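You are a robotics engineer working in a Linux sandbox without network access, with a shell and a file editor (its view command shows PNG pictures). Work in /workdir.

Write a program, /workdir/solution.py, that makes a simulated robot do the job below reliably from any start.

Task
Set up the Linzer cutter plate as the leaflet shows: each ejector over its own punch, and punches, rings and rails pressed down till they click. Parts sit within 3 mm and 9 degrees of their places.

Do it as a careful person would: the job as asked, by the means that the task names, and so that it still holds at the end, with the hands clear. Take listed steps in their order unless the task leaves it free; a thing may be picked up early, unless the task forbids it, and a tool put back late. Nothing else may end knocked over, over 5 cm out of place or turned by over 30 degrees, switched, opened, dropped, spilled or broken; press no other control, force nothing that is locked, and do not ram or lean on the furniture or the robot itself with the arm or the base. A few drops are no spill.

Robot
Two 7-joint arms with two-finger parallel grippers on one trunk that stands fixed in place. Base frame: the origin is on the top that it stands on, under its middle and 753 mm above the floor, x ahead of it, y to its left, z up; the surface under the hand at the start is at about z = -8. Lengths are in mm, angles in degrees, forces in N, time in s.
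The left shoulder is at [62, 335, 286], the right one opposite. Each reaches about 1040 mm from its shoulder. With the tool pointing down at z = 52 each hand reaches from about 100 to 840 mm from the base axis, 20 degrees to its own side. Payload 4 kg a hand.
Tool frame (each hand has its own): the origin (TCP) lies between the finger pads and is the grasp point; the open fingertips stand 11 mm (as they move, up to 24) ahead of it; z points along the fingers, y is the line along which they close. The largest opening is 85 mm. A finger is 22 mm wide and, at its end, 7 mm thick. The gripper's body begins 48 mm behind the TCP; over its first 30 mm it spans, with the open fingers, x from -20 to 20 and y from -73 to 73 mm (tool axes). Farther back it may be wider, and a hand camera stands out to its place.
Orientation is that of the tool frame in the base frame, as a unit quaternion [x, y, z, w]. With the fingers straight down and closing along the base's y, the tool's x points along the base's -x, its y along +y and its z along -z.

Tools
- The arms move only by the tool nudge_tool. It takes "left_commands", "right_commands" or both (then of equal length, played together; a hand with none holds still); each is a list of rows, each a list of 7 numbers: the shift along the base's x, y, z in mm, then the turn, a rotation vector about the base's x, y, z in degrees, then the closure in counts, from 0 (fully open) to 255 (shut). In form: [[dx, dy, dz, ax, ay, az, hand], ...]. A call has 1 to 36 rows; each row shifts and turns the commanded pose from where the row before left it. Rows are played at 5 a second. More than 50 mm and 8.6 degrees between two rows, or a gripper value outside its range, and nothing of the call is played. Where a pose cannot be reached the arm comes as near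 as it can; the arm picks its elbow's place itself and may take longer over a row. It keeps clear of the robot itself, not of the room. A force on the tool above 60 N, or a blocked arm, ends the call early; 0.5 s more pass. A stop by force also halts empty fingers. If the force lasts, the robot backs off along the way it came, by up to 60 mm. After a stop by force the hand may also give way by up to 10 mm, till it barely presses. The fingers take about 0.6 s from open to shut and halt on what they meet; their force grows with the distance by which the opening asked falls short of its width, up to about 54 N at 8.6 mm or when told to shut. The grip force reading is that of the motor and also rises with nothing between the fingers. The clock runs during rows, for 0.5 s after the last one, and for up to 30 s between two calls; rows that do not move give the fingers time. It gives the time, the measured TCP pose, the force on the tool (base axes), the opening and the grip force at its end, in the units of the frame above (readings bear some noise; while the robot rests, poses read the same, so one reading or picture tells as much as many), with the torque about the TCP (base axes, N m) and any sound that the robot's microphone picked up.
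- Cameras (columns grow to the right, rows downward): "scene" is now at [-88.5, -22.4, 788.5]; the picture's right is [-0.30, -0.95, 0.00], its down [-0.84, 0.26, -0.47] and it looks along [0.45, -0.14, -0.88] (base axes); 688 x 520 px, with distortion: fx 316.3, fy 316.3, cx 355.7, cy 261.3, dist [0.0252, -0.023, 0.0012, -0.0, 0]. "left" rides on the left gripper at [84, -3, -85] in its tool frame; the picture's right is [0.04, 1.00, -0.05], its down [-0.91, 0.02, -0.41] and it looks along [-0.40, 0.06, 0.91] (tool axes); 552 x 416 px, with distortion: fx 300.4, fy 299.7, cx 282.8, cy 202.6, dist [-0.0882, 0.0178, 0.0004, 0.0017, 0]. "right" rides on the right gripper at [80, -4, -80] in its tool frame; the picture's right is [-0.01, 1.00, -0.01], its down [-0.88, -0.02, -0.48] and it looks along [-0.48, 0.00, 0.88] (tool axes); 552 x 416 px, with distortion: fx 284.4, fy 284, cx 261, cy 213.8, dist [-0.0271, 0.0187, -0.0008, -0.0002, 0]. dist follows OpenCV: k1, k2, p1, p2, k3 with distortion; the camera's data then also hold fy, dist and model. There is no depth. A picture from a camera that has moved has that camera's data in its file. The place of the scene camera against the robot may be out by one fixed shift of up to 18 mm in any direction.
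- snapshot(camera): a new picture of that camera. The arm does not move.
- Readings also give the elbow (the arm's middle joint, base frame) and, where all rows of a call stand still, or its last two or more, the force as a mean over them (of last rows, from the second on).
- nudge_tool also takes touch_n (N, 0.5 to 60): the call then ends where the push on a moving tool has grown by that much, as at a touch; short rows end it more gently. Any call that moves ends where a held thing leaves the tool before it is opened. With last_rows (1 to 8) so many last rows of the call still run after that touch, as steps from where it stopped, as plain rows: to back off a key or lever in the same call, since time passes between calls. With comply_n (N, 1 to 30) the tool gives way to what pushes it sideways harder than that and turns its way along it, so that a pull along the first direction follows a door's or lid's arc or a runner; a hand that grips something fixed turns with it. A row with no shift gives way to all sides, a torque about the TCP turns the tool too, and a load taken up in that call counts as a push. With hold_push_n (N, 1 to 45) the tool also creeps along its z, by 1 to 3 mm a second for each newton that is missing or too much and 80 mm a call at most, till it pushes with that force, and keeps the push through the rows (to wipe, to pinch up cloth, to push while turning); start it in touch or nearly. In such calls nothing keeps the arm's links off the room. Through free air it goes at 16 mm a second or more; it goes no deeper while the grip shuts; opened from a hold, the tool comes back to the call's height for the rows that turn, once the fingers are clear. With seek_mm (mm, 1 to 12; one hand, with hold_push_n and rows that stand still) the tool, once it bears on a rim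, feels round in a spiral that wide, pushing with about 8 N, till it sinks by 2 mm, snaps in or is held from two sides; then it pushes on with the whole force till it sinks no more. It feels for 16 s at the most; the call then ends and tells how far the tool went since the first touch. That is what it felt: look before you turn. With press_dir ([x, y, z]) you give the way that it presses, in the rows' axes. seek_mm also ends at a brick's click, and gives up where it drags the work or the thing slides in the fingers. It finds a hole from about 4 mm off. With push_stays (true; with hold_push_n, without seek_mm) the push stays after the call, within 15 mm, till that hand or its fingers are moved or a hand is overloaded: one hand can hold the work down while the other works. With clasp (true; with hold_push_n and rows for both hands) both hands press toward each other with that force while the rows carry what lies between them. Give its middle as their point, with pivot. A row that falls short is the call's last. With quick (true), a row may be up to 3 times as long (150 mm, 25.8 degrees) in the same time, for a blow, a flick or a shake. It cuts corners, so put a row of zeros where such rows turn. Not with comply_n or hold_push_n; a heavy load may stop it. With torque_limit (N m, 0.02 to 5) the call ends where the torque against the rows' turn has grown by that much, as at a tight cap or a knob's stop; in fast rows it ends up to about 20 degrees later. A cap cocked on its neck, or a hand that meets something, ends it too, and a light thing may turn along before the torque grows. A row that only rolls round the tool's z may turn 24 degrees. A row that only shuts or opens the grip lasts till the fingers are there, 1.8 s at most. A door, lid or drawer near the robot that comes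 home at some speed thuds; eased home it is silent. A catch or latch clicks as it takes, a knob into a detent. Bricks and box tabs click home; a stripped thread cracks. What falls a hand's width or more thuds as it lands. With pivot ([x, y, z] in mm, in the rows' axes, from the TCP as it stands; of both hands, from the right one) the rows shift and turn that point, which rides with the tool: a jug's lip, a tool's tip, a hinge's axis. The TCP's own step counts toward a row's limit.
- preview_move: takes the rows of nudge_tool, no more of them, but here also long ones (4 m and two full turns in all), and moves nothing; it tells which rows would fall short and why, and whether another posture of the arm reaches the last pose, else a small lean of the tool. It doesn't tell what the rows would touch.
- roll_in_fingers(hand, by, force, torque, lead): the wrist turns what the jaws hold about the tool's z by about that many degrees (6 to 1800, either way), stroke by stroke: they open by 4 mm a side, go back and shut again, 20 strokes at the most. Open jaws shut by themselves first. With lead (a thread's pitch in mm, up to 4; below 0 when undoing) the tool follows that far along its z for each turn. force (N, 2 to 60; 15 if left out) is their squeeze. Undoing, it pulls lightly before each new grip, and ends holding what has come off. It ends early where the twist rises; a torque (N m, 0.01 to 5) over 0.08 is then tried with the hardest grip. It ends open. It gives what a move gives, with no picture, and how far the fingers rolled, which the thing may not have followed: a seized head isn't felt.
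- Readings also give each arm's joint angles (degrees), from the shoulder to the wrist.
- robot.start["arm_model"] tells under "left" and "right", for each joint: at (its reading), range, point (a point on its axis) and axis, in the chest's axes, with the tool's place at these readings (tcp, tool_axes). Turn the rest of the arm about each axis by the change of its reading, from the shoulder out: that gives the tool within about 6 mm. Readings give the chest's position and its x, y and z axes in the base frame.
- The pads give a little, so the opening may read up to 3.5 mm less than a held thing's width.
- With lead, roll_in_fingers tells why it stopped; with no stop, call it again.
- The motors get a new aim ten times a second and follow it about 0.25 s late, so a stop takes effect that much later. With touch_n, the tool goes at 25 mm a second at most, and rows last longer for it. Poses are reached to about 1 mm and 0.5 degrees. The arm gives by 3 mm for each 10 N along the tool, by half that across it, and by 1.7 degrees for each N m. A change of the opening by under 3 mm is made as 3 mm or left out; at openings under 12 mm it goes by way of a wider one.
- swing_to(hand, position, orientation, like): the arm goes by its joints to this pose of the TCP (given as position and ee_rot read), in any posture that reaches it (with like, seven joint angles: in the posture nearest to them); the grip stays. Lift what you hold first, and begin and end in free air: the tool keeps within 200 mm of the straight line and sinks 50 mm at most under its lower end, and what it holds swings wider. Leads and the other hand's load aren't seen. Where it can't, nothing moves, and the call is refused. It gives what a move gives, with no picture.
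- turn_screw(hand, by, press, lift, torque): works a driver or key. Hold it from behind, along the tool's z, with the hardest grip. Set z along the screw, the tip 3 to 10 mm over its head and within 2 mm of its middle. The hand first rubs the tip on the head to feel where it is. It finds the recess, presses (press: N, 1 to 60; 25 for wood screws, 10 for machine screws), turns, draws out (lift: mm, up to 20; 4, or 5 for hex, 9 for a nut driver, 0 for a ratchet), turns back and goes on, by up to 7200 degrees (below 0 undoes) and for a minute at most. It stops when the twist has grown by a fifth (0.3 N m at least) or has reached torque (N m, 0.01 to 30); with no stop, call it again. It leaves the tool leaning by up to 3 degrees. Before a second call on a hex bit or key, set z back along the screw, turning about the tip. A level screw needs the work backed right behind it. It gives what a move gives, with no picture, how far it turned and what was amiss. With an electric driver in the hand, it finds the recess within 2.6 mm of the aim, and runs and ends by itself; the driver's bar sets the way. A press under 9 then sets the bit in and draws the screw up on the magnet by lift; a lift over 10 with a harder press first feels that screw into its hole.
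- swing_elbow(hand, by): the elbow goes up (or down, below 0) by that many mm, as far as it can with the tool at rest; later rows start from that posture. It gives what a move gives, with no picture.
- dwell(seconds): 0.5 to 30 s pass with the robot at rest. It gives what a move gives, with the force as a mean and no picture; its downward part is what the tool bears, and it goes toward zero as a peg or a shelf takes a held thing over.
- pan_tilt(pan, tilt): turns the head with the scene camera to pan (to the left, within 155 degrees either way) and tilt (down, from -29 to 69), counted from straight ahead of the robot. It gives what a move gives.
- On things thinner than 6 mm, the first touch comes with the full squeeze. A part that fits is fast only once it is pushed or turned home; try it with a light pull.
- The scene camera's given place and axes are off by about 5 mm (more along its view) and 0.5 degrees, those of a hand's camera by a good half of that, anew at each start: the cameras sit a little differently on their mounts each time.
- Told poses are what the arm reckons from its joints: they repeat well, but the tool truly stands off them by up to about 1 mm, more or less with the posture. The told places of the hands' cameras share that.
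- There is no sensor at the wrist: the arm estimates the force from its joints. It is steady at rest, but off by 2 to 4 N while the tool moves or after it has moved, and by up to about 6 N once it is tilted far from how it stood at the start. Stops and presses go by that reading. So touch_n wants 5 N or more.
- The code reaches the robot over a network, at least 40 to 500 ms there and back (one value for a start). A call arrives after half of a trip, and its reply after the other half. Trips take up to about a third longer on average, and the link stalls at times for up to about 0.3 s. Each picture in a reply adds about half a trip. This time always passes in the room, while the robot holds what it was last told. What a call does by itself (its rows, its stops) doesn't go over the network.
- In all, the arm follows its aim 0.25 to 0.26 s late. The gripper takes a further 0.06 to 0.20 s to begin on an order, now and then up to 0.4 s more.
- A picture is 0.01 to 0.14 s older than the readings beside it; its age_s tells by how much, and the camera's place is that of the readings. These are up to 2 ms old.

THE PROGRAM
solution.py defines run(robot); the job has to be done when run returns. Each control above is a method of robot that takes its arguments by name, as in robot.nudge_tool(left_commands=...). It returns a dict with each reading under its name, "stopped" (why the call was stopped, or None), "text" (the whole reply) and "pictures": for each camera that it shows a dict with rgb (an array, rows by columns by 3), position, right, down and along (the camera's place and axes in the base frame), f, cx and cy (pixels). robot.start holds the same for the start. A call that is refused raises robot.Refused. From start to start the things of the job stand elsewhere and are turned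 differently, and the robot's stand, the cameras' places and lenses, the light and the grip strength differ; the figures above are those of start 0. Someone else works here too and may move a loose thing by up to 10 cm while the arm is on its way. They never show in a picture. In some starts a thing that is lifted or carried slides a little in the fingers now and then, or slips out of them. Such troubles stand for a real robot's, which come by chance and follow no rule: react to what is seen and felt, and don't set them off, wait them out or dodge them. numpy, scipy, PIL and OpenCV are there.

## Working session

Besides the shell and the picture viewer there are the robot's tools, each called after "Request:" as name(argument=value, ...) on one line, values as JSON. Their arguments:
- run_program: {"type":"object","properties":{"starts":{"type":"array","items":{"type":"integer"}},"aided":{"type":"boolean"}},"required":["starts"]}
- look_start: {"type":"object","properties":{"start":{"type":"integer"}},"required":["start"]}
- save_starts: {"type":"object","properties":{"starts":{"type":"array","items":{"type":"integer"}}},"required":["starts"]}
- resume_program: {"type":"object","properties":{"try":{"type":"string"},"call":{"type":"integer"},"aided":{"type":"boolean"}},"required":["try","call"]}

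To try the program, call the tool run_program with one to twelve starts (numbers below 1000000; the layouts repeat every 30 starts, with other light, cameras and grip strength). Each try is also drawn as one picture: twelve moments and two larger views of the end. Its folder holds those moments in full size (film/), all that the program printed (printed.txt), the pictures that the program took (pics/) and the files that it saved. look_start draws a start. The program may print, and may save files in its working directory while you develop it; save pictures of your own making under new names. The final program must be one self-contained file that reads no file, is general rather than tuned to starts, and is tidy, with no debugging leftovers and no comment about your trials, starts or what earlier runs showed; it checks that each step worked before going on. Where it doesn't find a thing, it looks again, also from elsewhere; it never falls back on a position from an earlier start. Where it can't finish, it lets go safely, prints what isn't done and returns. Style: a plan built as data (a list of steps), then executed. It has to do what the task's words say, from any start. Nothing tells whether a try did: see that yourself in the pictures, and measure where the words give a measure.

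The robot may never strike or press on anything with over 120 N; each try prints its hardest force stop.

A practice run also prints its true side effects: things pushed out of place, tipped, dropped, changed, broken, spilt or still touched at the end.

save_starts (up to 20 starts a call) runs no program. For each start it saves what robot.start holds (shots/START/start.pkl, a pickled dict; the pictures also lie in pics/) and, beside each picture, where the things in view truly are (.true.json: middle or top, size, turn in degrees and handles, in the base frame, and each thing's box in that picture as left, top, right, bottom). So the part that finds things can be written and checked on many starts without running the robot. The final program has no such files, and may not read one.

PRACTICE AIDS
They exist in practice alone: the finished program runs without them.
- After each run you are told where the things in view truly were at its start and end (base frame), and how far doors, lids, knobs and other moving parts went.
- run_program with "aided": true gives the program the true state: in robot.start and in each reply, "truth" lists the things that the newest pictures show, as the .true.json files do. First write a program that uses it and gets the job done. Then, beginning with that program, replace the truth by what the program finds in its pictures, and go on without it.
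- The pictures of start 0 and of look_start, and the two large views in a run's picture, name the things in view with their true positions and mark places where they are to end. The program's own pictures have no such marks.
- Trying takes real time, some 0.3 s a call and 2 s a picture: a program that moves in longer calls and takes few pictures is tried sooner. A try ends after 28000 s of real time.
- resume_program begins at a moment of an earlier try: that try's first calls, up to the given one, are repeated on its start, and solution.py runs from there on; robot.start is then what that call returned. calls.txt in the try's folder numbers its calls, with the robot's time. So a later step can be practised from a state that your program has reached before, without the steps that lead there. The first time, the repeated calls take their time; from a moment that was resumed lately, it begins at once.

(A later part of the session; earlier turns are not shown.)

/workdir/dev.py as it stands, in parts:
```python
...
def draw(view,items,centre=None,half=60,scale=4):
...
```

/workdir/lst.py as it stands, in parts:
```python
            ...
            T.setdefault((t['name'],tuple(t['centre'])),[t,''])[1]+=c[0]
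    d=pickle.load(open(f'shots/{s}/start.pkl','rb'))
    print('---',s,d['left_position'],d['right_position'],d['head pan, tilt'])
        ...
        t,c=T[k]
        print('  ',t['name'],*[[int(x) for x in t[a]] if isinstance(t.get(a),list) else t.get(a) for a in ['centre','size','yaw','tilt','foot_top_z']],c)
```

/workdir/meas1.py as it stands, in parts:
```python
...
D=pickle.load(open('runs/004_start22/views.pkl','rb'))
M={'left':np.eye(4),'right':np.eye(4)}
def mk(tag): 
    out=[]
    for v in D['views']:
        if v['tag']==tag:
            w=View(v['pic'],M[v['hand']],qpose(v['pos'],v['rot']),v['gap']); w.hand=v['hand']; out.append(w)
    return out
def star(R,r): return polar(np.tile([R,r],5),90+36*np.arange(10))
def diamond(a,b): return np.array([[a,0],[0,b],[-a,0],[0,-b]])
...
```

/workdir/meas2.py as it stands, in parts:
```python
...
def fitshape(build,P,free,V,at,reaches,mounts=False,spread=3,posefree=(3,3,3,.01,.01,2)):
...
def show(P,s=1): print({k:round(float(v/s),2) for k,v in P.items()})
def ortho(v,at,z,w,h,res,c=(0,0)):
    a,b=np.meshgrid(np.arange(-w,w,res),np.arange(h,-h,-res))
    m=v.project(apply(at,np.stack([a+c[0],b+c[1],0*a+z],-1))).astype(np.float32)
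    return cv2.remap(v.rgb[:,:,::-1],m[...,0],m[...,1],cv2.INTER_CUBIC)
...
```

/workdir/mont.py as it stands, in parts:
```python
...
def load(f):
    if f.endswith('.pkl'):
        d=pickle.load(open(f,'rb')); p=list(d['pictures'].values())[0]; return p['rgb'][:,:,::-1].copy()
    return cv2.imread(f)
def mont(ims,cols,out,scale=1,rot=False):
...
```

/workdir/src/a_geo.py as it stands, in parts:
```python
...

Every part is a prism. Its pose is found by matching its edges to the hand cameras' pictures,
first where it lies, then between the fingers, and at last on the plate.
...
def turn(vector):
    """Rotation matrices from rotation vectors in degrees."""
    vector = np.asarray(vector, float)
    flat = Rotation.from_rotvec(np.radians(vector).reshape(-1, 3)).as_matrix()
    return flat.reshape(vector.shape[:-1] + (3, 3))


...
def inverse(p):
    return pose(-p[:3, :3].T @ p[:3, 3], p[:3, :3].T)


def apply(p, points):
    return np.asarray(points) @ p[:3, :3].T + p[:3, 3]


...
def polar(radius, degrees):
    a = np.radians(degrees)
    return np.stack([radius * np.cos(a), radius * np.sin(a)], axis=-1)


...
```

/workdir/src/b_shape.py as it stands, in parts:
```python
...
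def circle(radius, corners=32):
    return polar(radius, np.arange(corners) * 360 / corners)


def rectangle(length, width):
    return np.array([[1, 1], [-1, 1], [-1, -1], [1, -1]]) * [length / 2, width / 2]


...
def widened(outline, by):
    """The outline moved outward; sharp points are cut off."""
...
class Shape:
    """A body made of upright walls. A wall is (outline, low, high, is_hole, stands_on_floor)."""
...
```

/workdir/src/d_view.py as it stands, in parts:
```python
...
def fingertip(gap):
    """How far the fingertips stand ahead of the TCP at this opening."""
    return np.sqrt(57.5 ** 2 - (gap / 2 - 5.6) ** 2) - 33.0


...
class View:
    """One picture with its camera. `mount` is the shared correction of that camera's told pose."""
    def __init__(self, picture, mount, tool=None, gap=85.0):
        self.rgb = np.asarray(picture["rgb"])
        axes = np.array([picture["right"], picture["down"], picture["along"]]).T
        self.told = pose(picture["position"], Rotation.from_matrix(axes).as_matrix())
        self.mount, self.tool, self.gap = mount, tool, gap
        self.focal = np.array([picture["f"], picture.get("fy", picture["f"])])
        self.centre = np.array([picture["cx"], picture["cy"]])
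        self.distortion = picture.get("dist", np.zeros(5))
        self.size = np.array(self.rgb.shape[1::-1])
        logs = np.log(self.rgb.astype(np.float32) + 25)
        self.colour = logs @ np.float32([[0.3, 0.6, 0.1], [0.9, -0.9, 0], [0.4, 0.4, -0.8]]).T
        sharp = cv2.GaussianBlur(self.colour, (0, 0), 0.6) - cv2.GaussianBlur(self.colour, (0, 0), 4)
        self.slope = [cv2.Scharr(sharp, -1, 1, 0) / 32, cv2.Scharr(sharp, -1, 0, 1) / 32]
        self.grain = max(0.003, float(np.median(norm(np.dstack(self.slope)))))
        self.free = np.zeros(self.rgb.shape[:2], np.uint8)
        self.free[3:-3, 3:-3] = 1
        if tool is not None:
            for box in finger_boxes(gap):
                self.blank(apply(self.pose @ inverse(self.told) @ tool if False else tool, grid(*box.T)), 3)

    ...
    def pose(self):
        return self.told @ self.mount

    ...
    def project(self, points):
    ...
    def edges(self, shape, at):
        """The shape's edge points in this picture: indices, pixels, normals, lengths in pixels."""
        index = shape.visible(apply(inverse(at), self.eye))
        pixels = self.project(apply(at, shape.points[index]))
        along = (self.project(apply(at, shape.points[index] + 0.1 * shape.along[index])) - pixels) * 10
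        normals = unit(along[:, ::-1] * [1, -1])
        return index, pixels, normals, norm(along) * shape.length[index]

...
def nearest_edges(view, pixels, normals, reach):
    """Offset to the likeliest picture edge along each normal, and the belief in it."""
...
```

View /workdir/v/a.png

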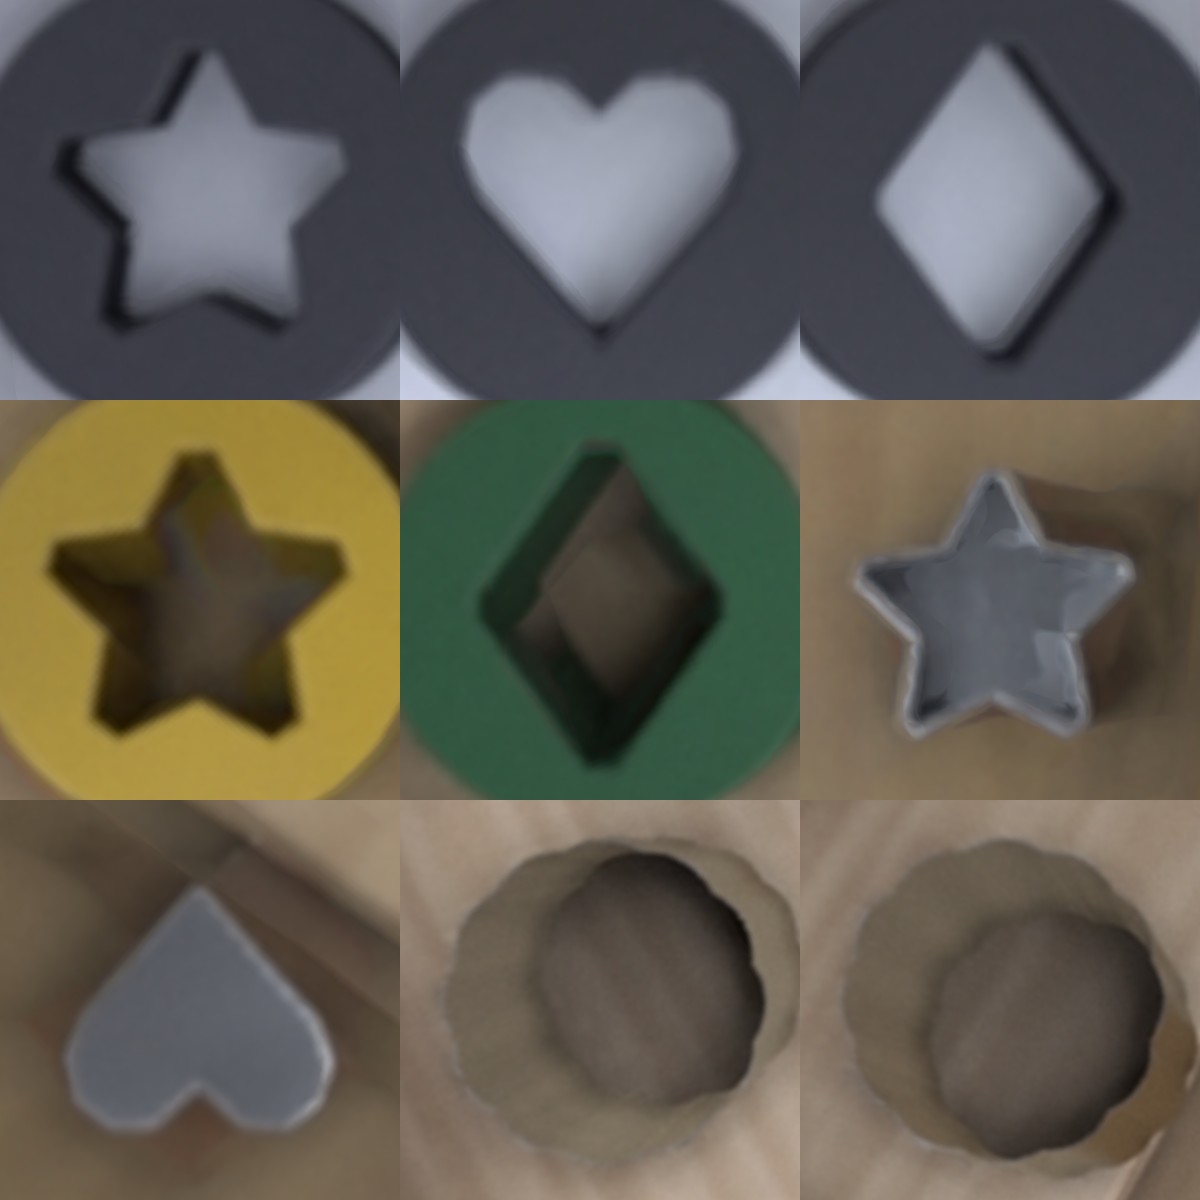

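```bash
cd /workdir; cat > meas4.py <<'E'
from meas2 import *
import json
I={}
for s in range(30):
    T={t['name']:t for t in json.load(open(f'shots/{s}/pics/000_scene.true.json'))['things'] if 'size' in t}
    L,W,_=T['cutter plate']['size']; r=T['roller rail']['size'][0]
    lo=max((L-.5)/240,(W-.5)/140,(r-.5)/220); hi=min((L+.5)/240,(W+.5)/140,(r+.5)/220)
    if lo>hi: print('bad',s)
    for n,t in T.items(): I.setdefault(n,[]).append([(np.array(t['size'])-.5)/hi,(np.array(t['size'])+.5)/lo])
for n in I: a=np.array(I[n]); print(n,a[:,0].max(0),a[:,1].min(0))
M2,at0,P=pickle.load(open('m22.pkl','rb'))
for h in M: M[h][:]=M2[h]
S=259/240
def hpoly(p):
    r=np.array([[p[f'x{i}'],p[f'y{i}']] for i in range(5)]); return np.vstack([[[0,p['tip']]],r,[[0,p['notch']]],(r*[-1,1])[::-1]])
H=dict(tip=-11.9,notch=9,x0=12,y0=2,x1=13.5,y1=6.2,x2=12.5,y2=10.3,x3=9,y3=13.1,x4=4.4,y4=13.1)
def tp(n,k=0,flip=False):
    t=D['truth'][n][k]; return pose(t['centre'],turn(Z*t['yaw'])@turn(X*180*flip))@pose([0,0,-t['size'][2]/2])
rs=[3,3,2,2,1.5,1.5,1.5,1.5]
Hp,a=fitshape(lambda p:Shape([(hpoly(p),0,29*S,False,False)],1.01),H,list(H),mk('heart punch0'),tp('heart punch',0,1),rs,spread=.3); show(Hp,S)
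Sp,a=fitshape(lambda p:Shape([(star(p['R'],p['r']),0,29*S,False,False),(widened(star(p['R'],p['r']),-p['w']),29*S-p['d'],29*S,True,True)],1.01),dict(R=15,r=7.8,w=.8,d=4.3),['R','r','w','d'],mk('star punch0'),tp('star punch'),rs,spread=.5); show(Sp,S)
Ep,a=fitshape(lambda p:Shape([(circle(p['O'],48),0,p['h'],False,False),(widened(star(p['R'],p['r']),p['c']),0,p['h'],True,False)],1.01),dict(O=23,h=16.3,R=15,r=7.8,c=.8),['R','r','O','h','c'],mk('star ejector0'),tp('star ejector'),rs,spread=.5); show(Ep,S)
Ep,a=fitshape(lambda p:Shape([(circle(p['O'],48),0,p['h'],False,False),(widened(diamond(p['a'],p['b']),p['c']),0,p['h'],True,False)],1.01),dict(O=23,h=16.3,a=11.5,b=15.5,c=.8),['a','b','O','h','c'],mk('diamond ejector0'),tp('diamond ejector'),rs,spread=.5); show(Ep,S)
def flute(R,A,B=0):
    a=np.arange(72)*5.; return polar(R+A*np.cos(np.radians(12*a))+B*np.cos(np.radians(24*a)),a)
for k in (0,2):
    Rp,a=fitshape(lambda p:Shape([(flute(p['R'],p['A'],p['B']),0,p['h'],False,False),(flute(p['R']-p['w'],p['A'],p['B']),0,p['h'],True,False)],2.5),dict(R=26.7,A=.4,B=0,w=.6,h=31.3),['R','A','B','w','h'],mk(f'fluted ring{k}'),tp('fluted ring',k),rs,spread=.5); show(Rp,S)
for k in (0,1):
    Rp,a=fitshape(lambda p:Shape([(rectangle(p['L'],p['W']),0,p['h'],False,False)]+[(circle(p['r'],16)+[x*p['x'],0],0,p['h'],True,False) for x in (-1,1)],2.01),dict(L=237.4,W=19.4,h=31.3,r=3.4,x=93),['L','W','h','r','x'],mk('roller rail0')+mk('roller rail1'),tp('roller rail',k),rs,spread=.5); show(Rp,S)
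def plate2(p):
    W=[(rectangle(p['L'],p['W']),0,p['t'],False,False)]
    for x,o in zip([-1,0,1],[widened(star(p['sR'],p['sr']),p['c']),hpoly(p),widened(diamond(p['da'],p['db']),p['c2'])]):
        c=[x*p['pitch'],0]
        W+=[(circle(p['R'],48)+c,p['t'],p['t']+p['h'],False,True),(o+c,p['t'],p['t']+p['h'],True,True)]
    for c in rectangle(2*p['px'],2*p['py']): W.append((circle(p['pr'],12)+c,p['t'],p['t']+11.5,False,True))
    return Shape(W)
P.update({k:v-(.8 if k[0]!='x' else 0) for k,v in Hp.items()}); P['c2']=.6; del P['ha'],P['hy']
P,a=fitshape(plate2,P,list(P),mk('cutter plate'),at0,rs,spread=.5); show(P,S)
E
python3 meas4.py; sed -i 's/np.float32) + 25)/np.float32) + 250) * 4/' src/d_view.py; python3 meas4.py | tail -18; sed -i 's/np.float32) + 250) \* 4/np.float32) + 25)/' src/d_view.py
```

```text
star ejector [42.47 42.47 14.99] [42.79 42.79 15.02]
heart ejector [42.47 42.47 14.99] [42.79 42.79 15.02]
diamond ejector [42.47 42.47 14.99] [42.79 42.79 15.02]
star punch [26.04 24.77 28.99] [26.1  24.83 29.04]
fluted ring [50.33 50.33 28.99] [50.48 50.48 29.04]
heart punch [24.9  23.18 28.99] [25.07 23.25 29.04]
diamond punch [20.98 28.21 28.99] [21.16 28.31 29.04]
roller rail [219.87  17.91  28.99] [220.12  18.02  29.04]
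cutter plate leaflet [464.64 212.45 292.98] [384.1  176.06 242.86]
ring board [284.02 284.02  12.94] [223.17 223.17  10.63]
punch board [284.02 284.02  12.94] [223.17 223.17  10.63]
cutter plate [239.87 139.81  27.96] [240.14 140.09  28.05]
rms 0.32 [282.14 536.05  21.3 ] [-64.27 168.13   0.  ]
{'tip': -11.02, 'notch': 8.41, 'x0': 11.33, 'y0': 1.82, 'x1': 12.64, 'y1': 5.61, 'x2': 11.47, 'y2': 9.65, 'x3': 8.39, 'y3': 12.22, 'x4': 4.15, 'y4': 12.06}
rms 0.52 [272.03 172.18  -9.84] [-0.    0.    0.91]
{'R': 14.72, 'r': 7.57, 'w': -0.01, 'd': 4.28}
rms 0.24 [262.5   15.78  -8.09] [  0.    -0.   -41.51]
{'O': 21.34, 'h': 13.22, 'R': 11.77, 'r': 6.03, 'c': 2.33}
rms 0.31 [385.43 414.34   3.25] [   0.    0. -107.]
{'O': 21.22, 'h': 13.49, 'a': 9.82, 'b': 13.84, 'c': 1.79}
rms 0.44 [ 305.07 -151.43    1.84] [  0.01   0.   148.17]
{'R': 23.66, 'A': 0.5, 'B': -0.09, 'w': 0.02, 'h': 29.02}
rms 0.36 [ 255.82 -226.3     1.7 ] [  -0.01    0.   -154.45]
{'R': 23.48, 'A': 0.54, 'B': -0.13, 'w': -0.01, 'h': 29.11}
rms 0.3 [ 377.48 -200.2     2.73] [  -0.02   -0.   -108.9 ]
{'L': 221.2, 'W': 17.99, 'h': 27.91, 'r': 3.41, 'x': 85.44}
rms 0.28 [ 424.01 -206.38    2.84] [-0.    0.   71.04]
{'L': 221.02, 'W': 18.04, 'h': 27.68, 'r': 3.39, 'x': 85.5}
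rms 0.34 [376.72  75.18 -10.06] [  0.04  -0.04 -92.94]
{'L': 238.97, 'W': 139.12, 't': 13.91, 'pitch': 74.28, 'R': 21.85, 'h': 4.63, 'sR': 11.85, 'sr': 6.13, 'da': 10.68, 'db': 15.13, 'c': 2.22, 'px': 85.33, 'py': 58.27, 'pr': 2.98, 'tip': -13.23, 'notch': 8.15, 'x0': 11.77, 'y0': 0.39, 'x1': 13.08, 'y1': 4.6, 'x2': 12.18, 'y2': 9.05, 'x3': 8.56, 'y3': 11.8, 'x4': 3.66, 'y4': 11.61, 'c2': 1.01}
rms 0.32 [282.14 536.04  21.28] [-64.29 168.13   0.  ]
{'tip': -10.97, 'notch': 8.35, 'x0': 11.28, 'y0': 1.85, 'x1': 12.61, 'y1': 5.61, 'x2': 11.47, 'y2': 9.64, 'x3': 8.4, 'y3': 12.22, 'x4': 4.13, 'y4': 12.03}
rms 0.53 [272.02 172.13  -9.77] [-0.    0.    0.96]
{'R': 14.52, 'r': 7.59, 'w': -0.02, 'd': 4.17}
rms 0.23 [262.47  15.77  -8.58] [  0.   -0.  -41.5]
{'O': 21.3, 'h': 13.69, 'R': 11.75, 'r': 5.95, 'c': 2.42}
rms 0.29 [385.4  414.32   2.97] [   0.      0.   -106.97]
{'O': 21.24, 'h': 13.92, 'a': 9.9, 'b': 13.92, 'c': 1.77}
rms 0.43 [ 305.01 -151.42    1.71] [  0.01   0.   148.16]
{'R': 23.71, 'A': 0.5, 'B': -0.08, 'w': 0.03, 'h': 29.12}
rms 0.38 [ 255.81 -226.31    1.57] [  -0.01    0.   -154.5 ]
{'R': 23.55, 'A': 0.54, 'B': -0.08, 'w': -0.0, 'h': 29.23}
rms 0.29 [ 377.46 -200.16    2.53] [  -0.02   -0.   -108.9 ]
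{'L': 221.12, 'W': 17.94, 'h': 28.14, 'r': 3.56, 'x': 85.45}
rms 0.27 [ 424.   -206.37    2.59] [-0.    0.   71.03]
{'L': 221.06, 'W': 17.97, 'h': 27.94, 'r': 3.54, 'x': 85.47}
rms 0.34 [376.72  75.18 -10.13] [  0.04  -0.04 -92.94]
{'L': 238.86, 'W': 139.0, 't': 13.93, 'pitch': 74.27, 'R': 21.9, 'h': 4.77, 'sR': 11.8, 'sr': 6.06, 'da': 10.61, 'db': 15.06, 'c': 2.23, 'px': 85.34, 'py': 58.27, 'pr': 3.01, 'tip': -13.12, 'notch': 8.03, 'x0': 11.72, 'y0': 0.43, 'x1': 13.03, 'y1': 4.61, 'x2': 12.09, 'y2': 9.05, 'x3': 8.53, 'y3': 11.73, 'x4': 3.67, 'y4': 11.56, 'c2': 1.02}
```

```bash
cd /workdir; cat > meas5.py <<'E'
from meas2 import *
import json
ims=[]
for s in [8,29,27,22,5,2]:
    d=pickle.load(open(f'shots/{s}/start.pkl','rb')); v=View(d['pictures']['scene'],np.eye(4))
    T={t['name']:t for t in json.load(open(f'shots/{s}/pics/000_scene.true.json'))['things'] if 'size' in t}
    p=T['cutter plate']; z=p['foot_top_z'][0]
    L=T['cutter plate leaflet']; a=pose(L['centre'],turn(Z*L['yaw'])); w,dp,h=np.array(L['size'])/2
    v.rgb=v.rgb.copy(); cv2.polylines(v.rgb,[v.project(apply(a,[[-w,-dp,-h],[w,-dp,-h],[w,dp,h],[-w,dp,h]])).round().astype(np.int32)],True,(255,0,0),1)
    im=ortho(v,pose([300,p['centre'][1],z],turn(Z*-90)),0,1100,750,4)
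    for k in range(-1000,1001,100): cv2.line(im,(275+k//4,180),(275+k//4,195 if k%500 else 205),(0,0,255),1)
    for k in range(-700,701,100): cv2.line(im,(420,187+k//4),(430 if (k-300)%500 else 445,187+k//4),(0,0,255),1)
    cv2.putText(im,f"{s} {p['centre']}",(5,15),0,.5,(0,0,0)); ims.append(im)
mont(ims,3,'v/a.png')
for s in range(30):
    T={t['name']:t for t in json.load(open(f'shots/{s}/pics/000_scene.true.json'))['things'] if 'size' in t}
    p=T['cutter plate']; a=inverse(pose(p['centre'],turn(Z*p['yaw'])))
    if 'punch board' in T and s%2==0: print(s,[(apply(a,T[n]['centre'])[:2].round().tolist(),T[n]['yaw']-p['yaw'],T[n]['size'][0]) for n in ['cutter plate leaflet','punch board','ring board']])
E
python3 meas5.py
```

```text
0 [([-1.0, 242.0], 0.0, 421.0), ([-274.0, -9.0], -4.0, 242.0), ([303.0, -6.0], 9.0, 242.0)]
2 [([-41.0, 252.0], 0.0, 390.0), ([-275.0, -1.0], 0.0, 280.0), ([279.0, -8.0], -4.0, 280.0)]
4 [([-1.0, 241.0], 0.0, 402.0), ([-276.0, -0.0], 0.0, 276.0), ([286.0, 4.0], 9.0, 276.0)]
6 [([-5.0, 246.0], -1.0, 439.0), ([-273.0, -8.0], -7.0, 243.0), ([287.0, -10.0], 5.0, 243.0)]
8 [([18.0, 257.0], 3.0, 388.0), ([-275.0, 2.0], 0.0, 267.0), ([290.0, -7.0], 5.0, 267.0)]
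10 [([40.0, 235.0], -13.0, 396.0), ([-323.0, 19.0], -11.0, 266.0), ([277.0, -105.0], -12.0, 266.0)]
12 [([-34.0, 204.0], 3.0, 413.0), ([-280.0, -55.0], -3.0, 259.0), ([284.0, -48.0], -1.0, 259.0)]
14 [([8.0, 231.0], 3.0, 439.0), ([-303.0, -46.0], 1.0, 248.0), ([292.0, -9.0], 9.0, 248.0)]
16 [([-24.0, 251.0], -2.0, 431.0), ([-275.0, 1.0], 0.0, 268.0), ([326.0, -21.0], -21.0, 268.0)]
18 [([-30.0, 244.0], 0.0, 439.0), ([-285.0, -21.0], 2.0, 275.0), ([275.0, -1.0], 0.0, 275.0)]
20 [([-2.0, 242.0], 0.0, 430.0), ([-276.0, -2.0], 0.0, 263.0), ([297.0, -5.0], 9.0, 263.0)]
22 [([-17.0, 248.0], -1.0, 435.0), ([-320.0, -33.0], 10.0, 259.0), ([274.0, 0.0], 0.0, 259.0)]
24 [([-1.0, 241.0], 0.0, 396.0), ([-269.0, 2.0], 0.0, 257.0), ([272.0, -22.0], -3.0, 257.0)]
26 [([-23.0, 260.0], 1.0, 419.0), ([-303.0, -6.0], 1.0, 257.0), ([280.0, -10.0], -8.0, 257.0)]
28 [([16.0, 232.0], -2.0, 425.0), ([-281.0, -28.0], 0.0, 255.0), ([304.0, -21.0], 3.0, 255.0)]
```

View /workdir/v/a.png

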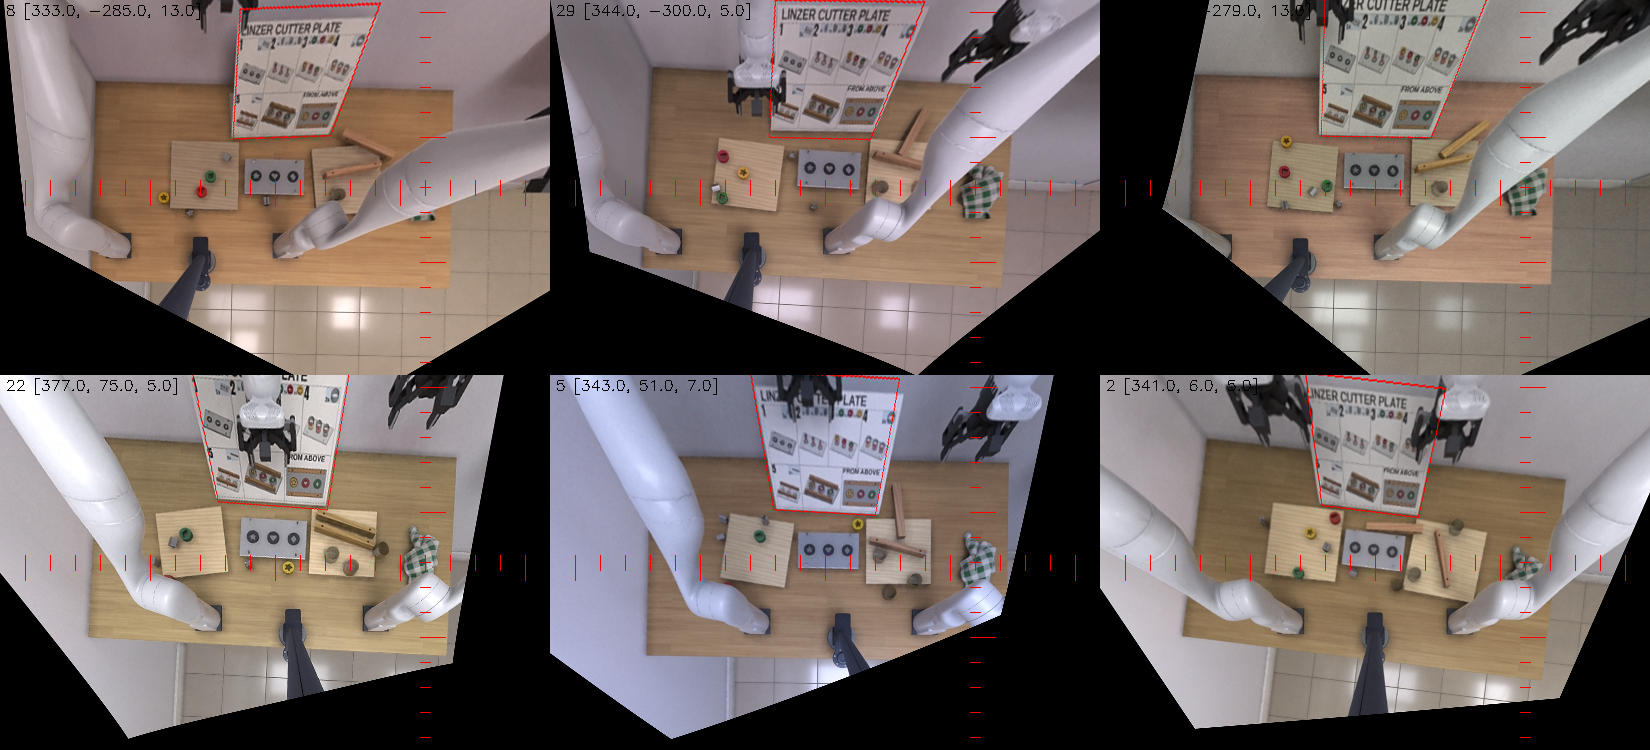

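```bash
cd /workdir; cat > meas6.py <<'E'
from meas2 import *
M2,at0,P=pickle.load(open('m22.pkl','rb'))
for h in M: M[h][:]=M2[h]
def pads(p): return Shape([(rectangle(p['w'],p['t'])+[0,s*(p['g']+p['t'])/2],-p['l'],0,False,False) for s in (1,-1)],1.01)
ims=[]
VP=mk('cutter plate'); VG=mk('gap')
for V in [VP[:7],VP[7:],VG[0:1],VG[2:3],VG[3:4]]:
    for v in V: v.free[:]=1
    g=V[0].gap
    for v in V: v.told=inverse(v.tool)@v.told
    p,a=fitshape(pads,dict(w=22,t=7.2,g=g,l=37.5),['t','g','l'],V,pose([0,0,fingertip(g)]),[6,5,4,3,3,2,2,2],posefree=(3,3,3,.01,.01,.01)); print(g,fingertip(g)); show(p)
    for s in (-1,1): ims.append(draw(V[0],[(pads(p),a)],[0,s*g/2,0],60,3)[::-1,::-1])
mont(ims[:8],4,'v/a.png')
E
python3 meas6.py
```

```text
rms 0.48 [ 6.85 -0.2   4.13] [-0.02  0.01  0.02]
85.1 11.056185717785425
{'w': 22.0, 't': 4.87, 'g': 79.38, 'l': 34.62}
rms 0.44 [ 6.64 -0.31  4.39] [-0.03  0.01  0.02]
85.1 11.056185717785425
{'w': 22.0, 't': 4.73, 'g': 79.38, 'l': 35.99}
rms 0.27 [-1.16  0.15 22.87] [ 0. -0.  0.]
52.5 20.664024262069645
{'w': 22.0, 't': 6.81, 'g': 53.61, 'l': 37.78}
rms 0.34 [-1.38  0.15 23.49] [ 0. -0.  0.]
31.4 23.606006748400823
{'w': 22.0, 't': 6.86, 'g': 32.28, 'l': 35.29}
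rms 0.33 [-1.76  0.16 24.63] [ 0. -0.  0.]
21.1 24.28653855837338
{'w': 22.0, 't': 6.89, 'g': 22.19, 'l': 35.44}
```

View /workdir/v/a.png

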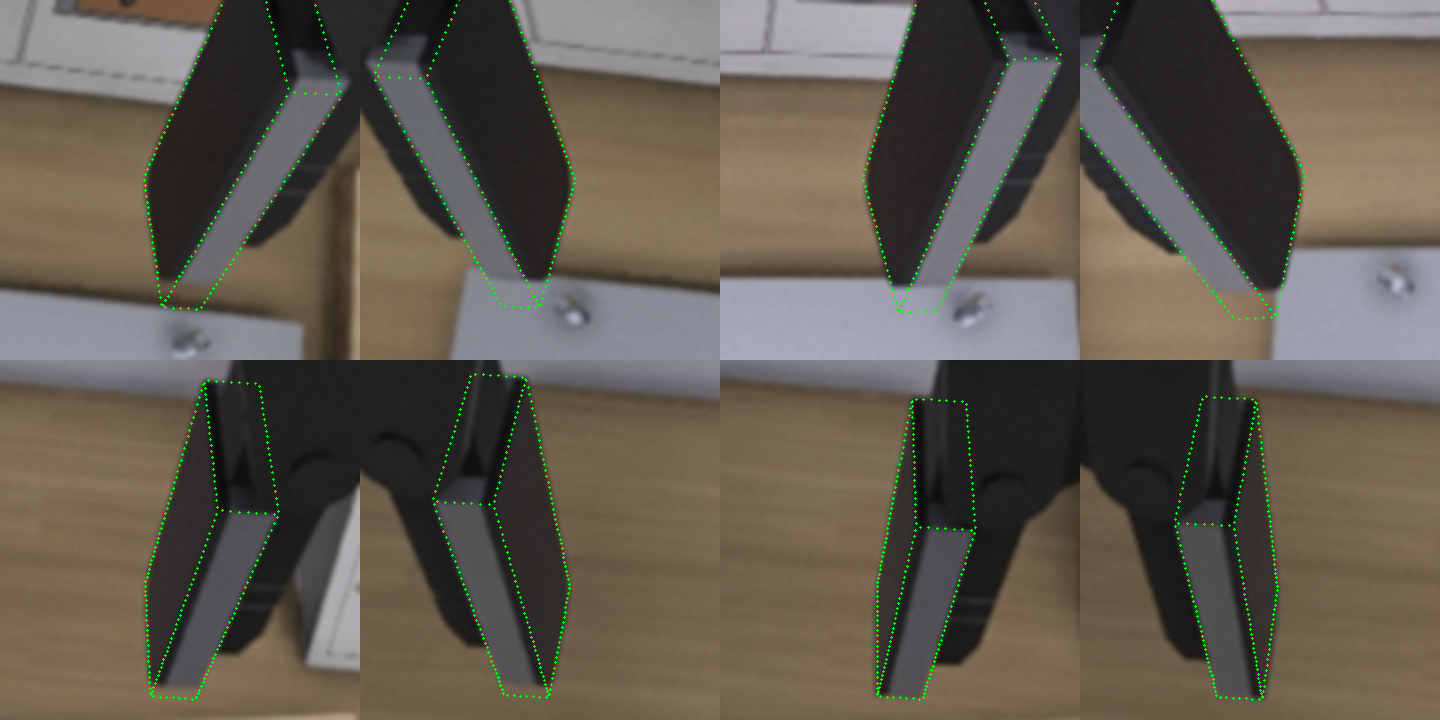

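```bash
cd /workdir; cat > meas6.py <<'E'
from meas2 import *
M2,at0,P=pickle.load(open('m22.pkl','rb'))
for h in M: M[h][:]=M2[h]
def pads(p):
    sh=Shape([(rectangle(p['w'],p['t'])+[0,s*(p['g']+p['t'])/2],-p['l'],0,False,False) for s in (1,-1)],1.01)
    x,y,z=sh.points.T
    k=(x>p['w']/2-.01)&(abs(y)<p['g']/2+.01); y[k]+=np.sign(y[k])*p['r']
    sh.length[z<-p['l']+2]=0
    return sh
ims=[]
VP=mk('cutter plate'); VG=mk('gap')
for V in [VP[:7],VP[7:],VG[0:1],VG[2:3],VG[3:4]]:
    for v in V: v.free[:]=1
    g=V[0].gap
    for v in V: v.told=inverse(v.tool)@v.told
    p,a=fitshape(pads,dict(w=22,t=7.5,g=g,l=37.5,r=1.1),[],V,pose([0,0,fingertip(g)]),[6,5,4,3,3,2,2,2],posefree=(3,3,3,.01,.01,.01))
    p,a=fitshape(pads,p,['t','w','r'],V,a,[2,2,2],posefree=(3,3,3,.01,.01,.01)); print(g,fingertip(g)); show(p)
    for s in (-1,1): ims.append(draw(V[0],[(pads(p),a)],[0,s*g/2,0],60,3)[::-1,::-1])
mont(ims[:4],4,'v/a.png')
E
python3 meas6.py
```

```text
rms 0.46 [ 0.5  -0.04 10.46] [-0.01 -0.    0.01]
rms 0.49 [ 0.32 -0.04 10.54] [-0.01 -0.    0.01]
85.1 11.056185717785425
{'w': 21.44, 't': 7.63, 'g': 85.1, 'l': 37.5, 'r': 1.38}
rms 0.42 [ 0.78  0.04 10.25] [ 0.01 -0.01 -0.  ]
rms 0.43 [ 0.2   0.09 10.34] [ 0.01 -0.   -0.  ]
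85.1 11.056185717785425
{'w': 20.99, 't': 8.54, 'g': 85.1, 'l': 37.5, 'r': 1.84}
rms 0.6 [ 0.81  0.07 19.1 ] [ 0. -0. -0.]
rms 0.2 [ 0.37  0.1  20.81] [ 0. -0.  0.]
52.5 20.664024262069645
{'w': 21.25, 't': 8.12, 'g': 52.5, 'l': 37.5, 'r': 1.51}
rms 0.59 [ 1.1   0.02 19.87] [ 0. -0. -0.]
rms 0.25 [ 0.15  0.11 22.72] [ 0. -0.  0.]
31.4 23.606006748400823
{'w': 19.75, 't': 8.5, 'g': 31.4, 'l': 37.5, 'r': 1.75}
rms 0.35 [ 2.89  0.02 17.73] [ 0. -0. -0.]
rms 0.28 [ 2.1   0.05 20.4 ] [ 0. -0.  0.]
21.1 24.28653855837338
{'w': 19.84, 't': 8.0, 'g': 21.1, 'l': 37.5, 'r': 1.44}
```

View /workdir/v/a.png

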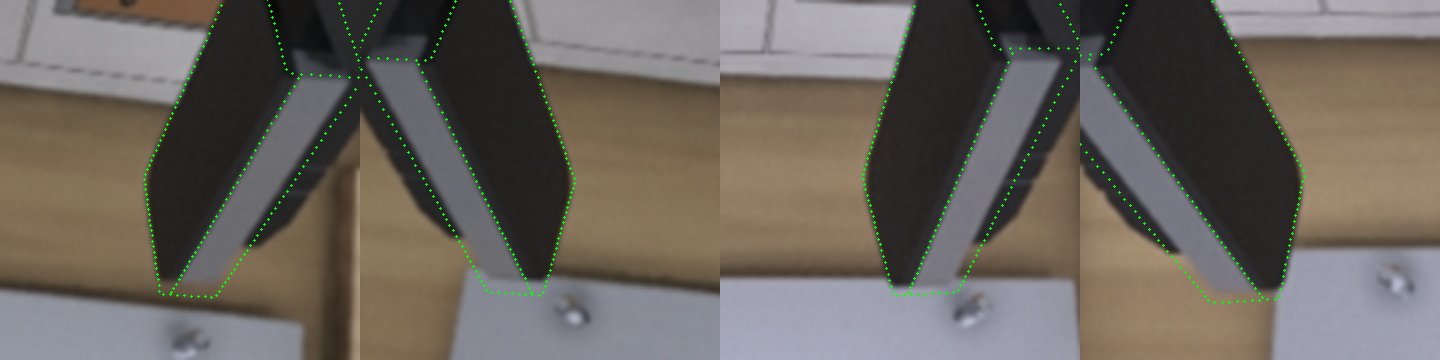

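```bash
cd /workdir; cat > meas6.py <<'E'
from meas2 import *
M2,at0,P=pickle.load(open('m22.pkl','rb'))
for h in M: M[h][:]=M2[h]
def pads(p):
    r=p['c']; w=p['w']/2
    arc=polar(r,np.linspace(0,90,5))+[w-r,-r]
    o=np.vstack([[[w,-35.3]],arc,(arc*[-1,1])[::-1],[[-w,-35.3]]]); g=p['g']/2
    sh=Shape([(o,g,g+p['t'],False,False),(o,-g-p['t'],-g,False,False)],1.01)
    x,y,z=sh.points.T
    k=(x>w-.01)&(abs(z)<g+.01); z[k]+=np.sign(z[k])*p['r']
    sh.length[y<-33]=0
    return sh
ims=[]
VP=mk('cutter plate'); VG=mk('gap')
for V in [VP[:7],VP[7:],VG[0:1],VG[2:3],VG[3:4]]:
    for v in V: v.free[:]=1
    g=V[0].gap
    for v in V: v.told=inverse(v.tool)@v.told
    p,a=fitshape(pads,dict(w=22,t=6.6,g=g,c=3,r=1.2),[],V,pose([0,0,fingertip(g)],turn(X*90)),[6,5,4,3,3,2,2,2],posefree=(3,3,3,.01,.01,.01))
    p,a=fitshape(pads,p,['t','c','r'],V,a,[2,2,2],posefree=(3,3,3,.01,.01,.01)); print(g,fingertip(g)); show(p)
    for s in (-1,1): ims.append(draw(V[0],[(pads(p),a)],[0,s*g/2,0],60,3)[::-1,::-1])
ims=ims[:4]
S=259/240
def tp(n,k=0):
    t=D['truth'][n][k]; return pose(t['centre'],turn(Z*t['yaw']))@pose([0,0,-t['size'][2]/2])
def flute(R,A):
    a=np.arange(72)*5.; return polar(R+A*np.cos(np.radians(12*a))-A/6*np.cos(np.radians(24*a)),a)
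def ring(p):
    sh=Shape([(flute(p['R']+.02,p['A']),0,p['h'],False,False),(flute(p['R']-.02,p['A']),0,p['h'],True,False)],2.5)
    sh0=sh.points.copy(); vis=Shape(sh.walls,2.5); sh.visible=vis.visible
    sh.points[:,:2]*=(1+(1-sh0[:,2]/p['h'])*np.where(sh.wall==0,p['o'],-p['i'])/p['R'])[:,None]
    return sh
for k in (0,2):
    V=mk(f'fluted ring{k}')
    Rp,a=fitshape(ring,dict(R=25.5,A=.55,o=.5,i=.5,h=31.3),['R','A','o','i','h'],V,tp('fluted ring',k),[3,3,2,2,2,1.5,1.5,1.5],spread=.5); show(Rp,S)
ims+=[draw(V[0],[(ring(Rp),a)],apply(a,[0,0,15]),60,3),draw(V[0],[],apply(a,[0,0,15]),60,3)]
V=mk('diamond punch0'); t=D['truth']['diamond punch'][0]
def dia(p): return Shape([(widened(diamond(p['a'],p['b']),p['c']),0,p['h'],False,False)],1.01)
Dp=dict(a=10.4,b=14.5,c=.7,h=31.3); sh=dia(Dp); best=[]
for yaw in range(0,180,4):
  for roll in (36,-36):
    a=pose(np.array(t['centre'])-[0,0,2.5],turn(Z*yaw)@turn(Y*90)@turn(Z*roll))@pose([0,0,-15.6]); sc=0
    for v in V:
        i,px,n,l=v.edges(sh,a); sc+=(nearest_edges(v,px,n,2)[1]*l).sum()/l.sum()
    best.append((sc,yaw,roll,a))
best=max(best,key=lambda b:b[0]); print(best[:3])
Dp,a=fitshape(dia,Dp,['a','b','h'],V,best[3],[4,3,3,2,2,2,1.5,1.5,1.5],spread=.5,posefree=[3]*6); show(Dp,S); print(apply(a,dia(Dp).corners)[:,2])
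ims+=[draw(v,[(dia(Dp),a)],t['centre'],45,4) for v in V[:2]]
mont(ims,4,'v/a.png')
E
python3 meas6.py
```

```text
rms 0.46 [ 0.27 -0.05 10.17] [90.    0.    0.01]
rms 0.39 [ 0.55 -0.05 10.65] [90.    0.    0.01]
85.1 11.056185717785425
{'w': 22.0, 't': 6.32, 'g': 85.1, 'c': 5.45, 'r': 1.07}
rms 0.43 [0.52 0.06 9.93] [90.01 -0.01  0.01]
rms 0.33 [ 0.7   0.04 10.55] [90.01 -0.01  0.01]
85.1 11.056185717785425
{'w': 22.0, 't': 6.37, 'g': 85.1, 'c': 5.55, 'r': 1.16}
rms 0.27 [ 0.61  0.1  19.94] [90. -0.  0.]
rms 0.18 [ 0.72  0.09 20.9 ] [90.  0.  0.]
52.5 20.664024262069645
{'w': 22.0, 't': 6.52, 'g': 52.5, 'c': 5.06, 'r': 1.23}
rms 0.27 [ 1.    0.08 22.02] [90.  0.  0.]
rms 0.21 [ 1.18  0.08 23.09] [90.  0.  0.]
31.4 23.606006748400823
{'w': 22.0, 't': 6.48, 'g': 31.4, 'c': 5.02, 'r': 1.24}
rms 0.33 [ 2.07  0.04 21.  ] [90.  0.  0.]
rms 0.26 [ 3.12  0.02 20.75] [90.  0.  0.]
21.1 24.28653855837338
{'w': 22.0, 't': 6.22, 'g': 21.1, 'c': 4.78, 'r': 1.09}
rms 0.38 [ 304.85 -151.46    2.07] [  0.01   0.01 148.26]
{'R': 23.49, 'A': 0.49, 'o': 1.1, 'i': -0.05, 'h': 29.0}
rms 0.3 [ 255.83 -226.32    1.33] [  -0.      0.   -154.44]
{'R': 23.49, 'A': 0.54, 'o': 1.06, 'i': -0.16, 'h': 29.46}
(np.float64(2.179831505244571), 160, 36)
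rms 0.35 [369.13 459.63  14.49] [-120.73   17.16  119.64]
{'a': 9.49, 'b': 13.53, 'c': 0.65, 'h': 29.1}
[ 3.4   3.01 14.54 14.15 15.27 14.88 25.58 25.19 14.44 14.05 13.71 13.32]
```

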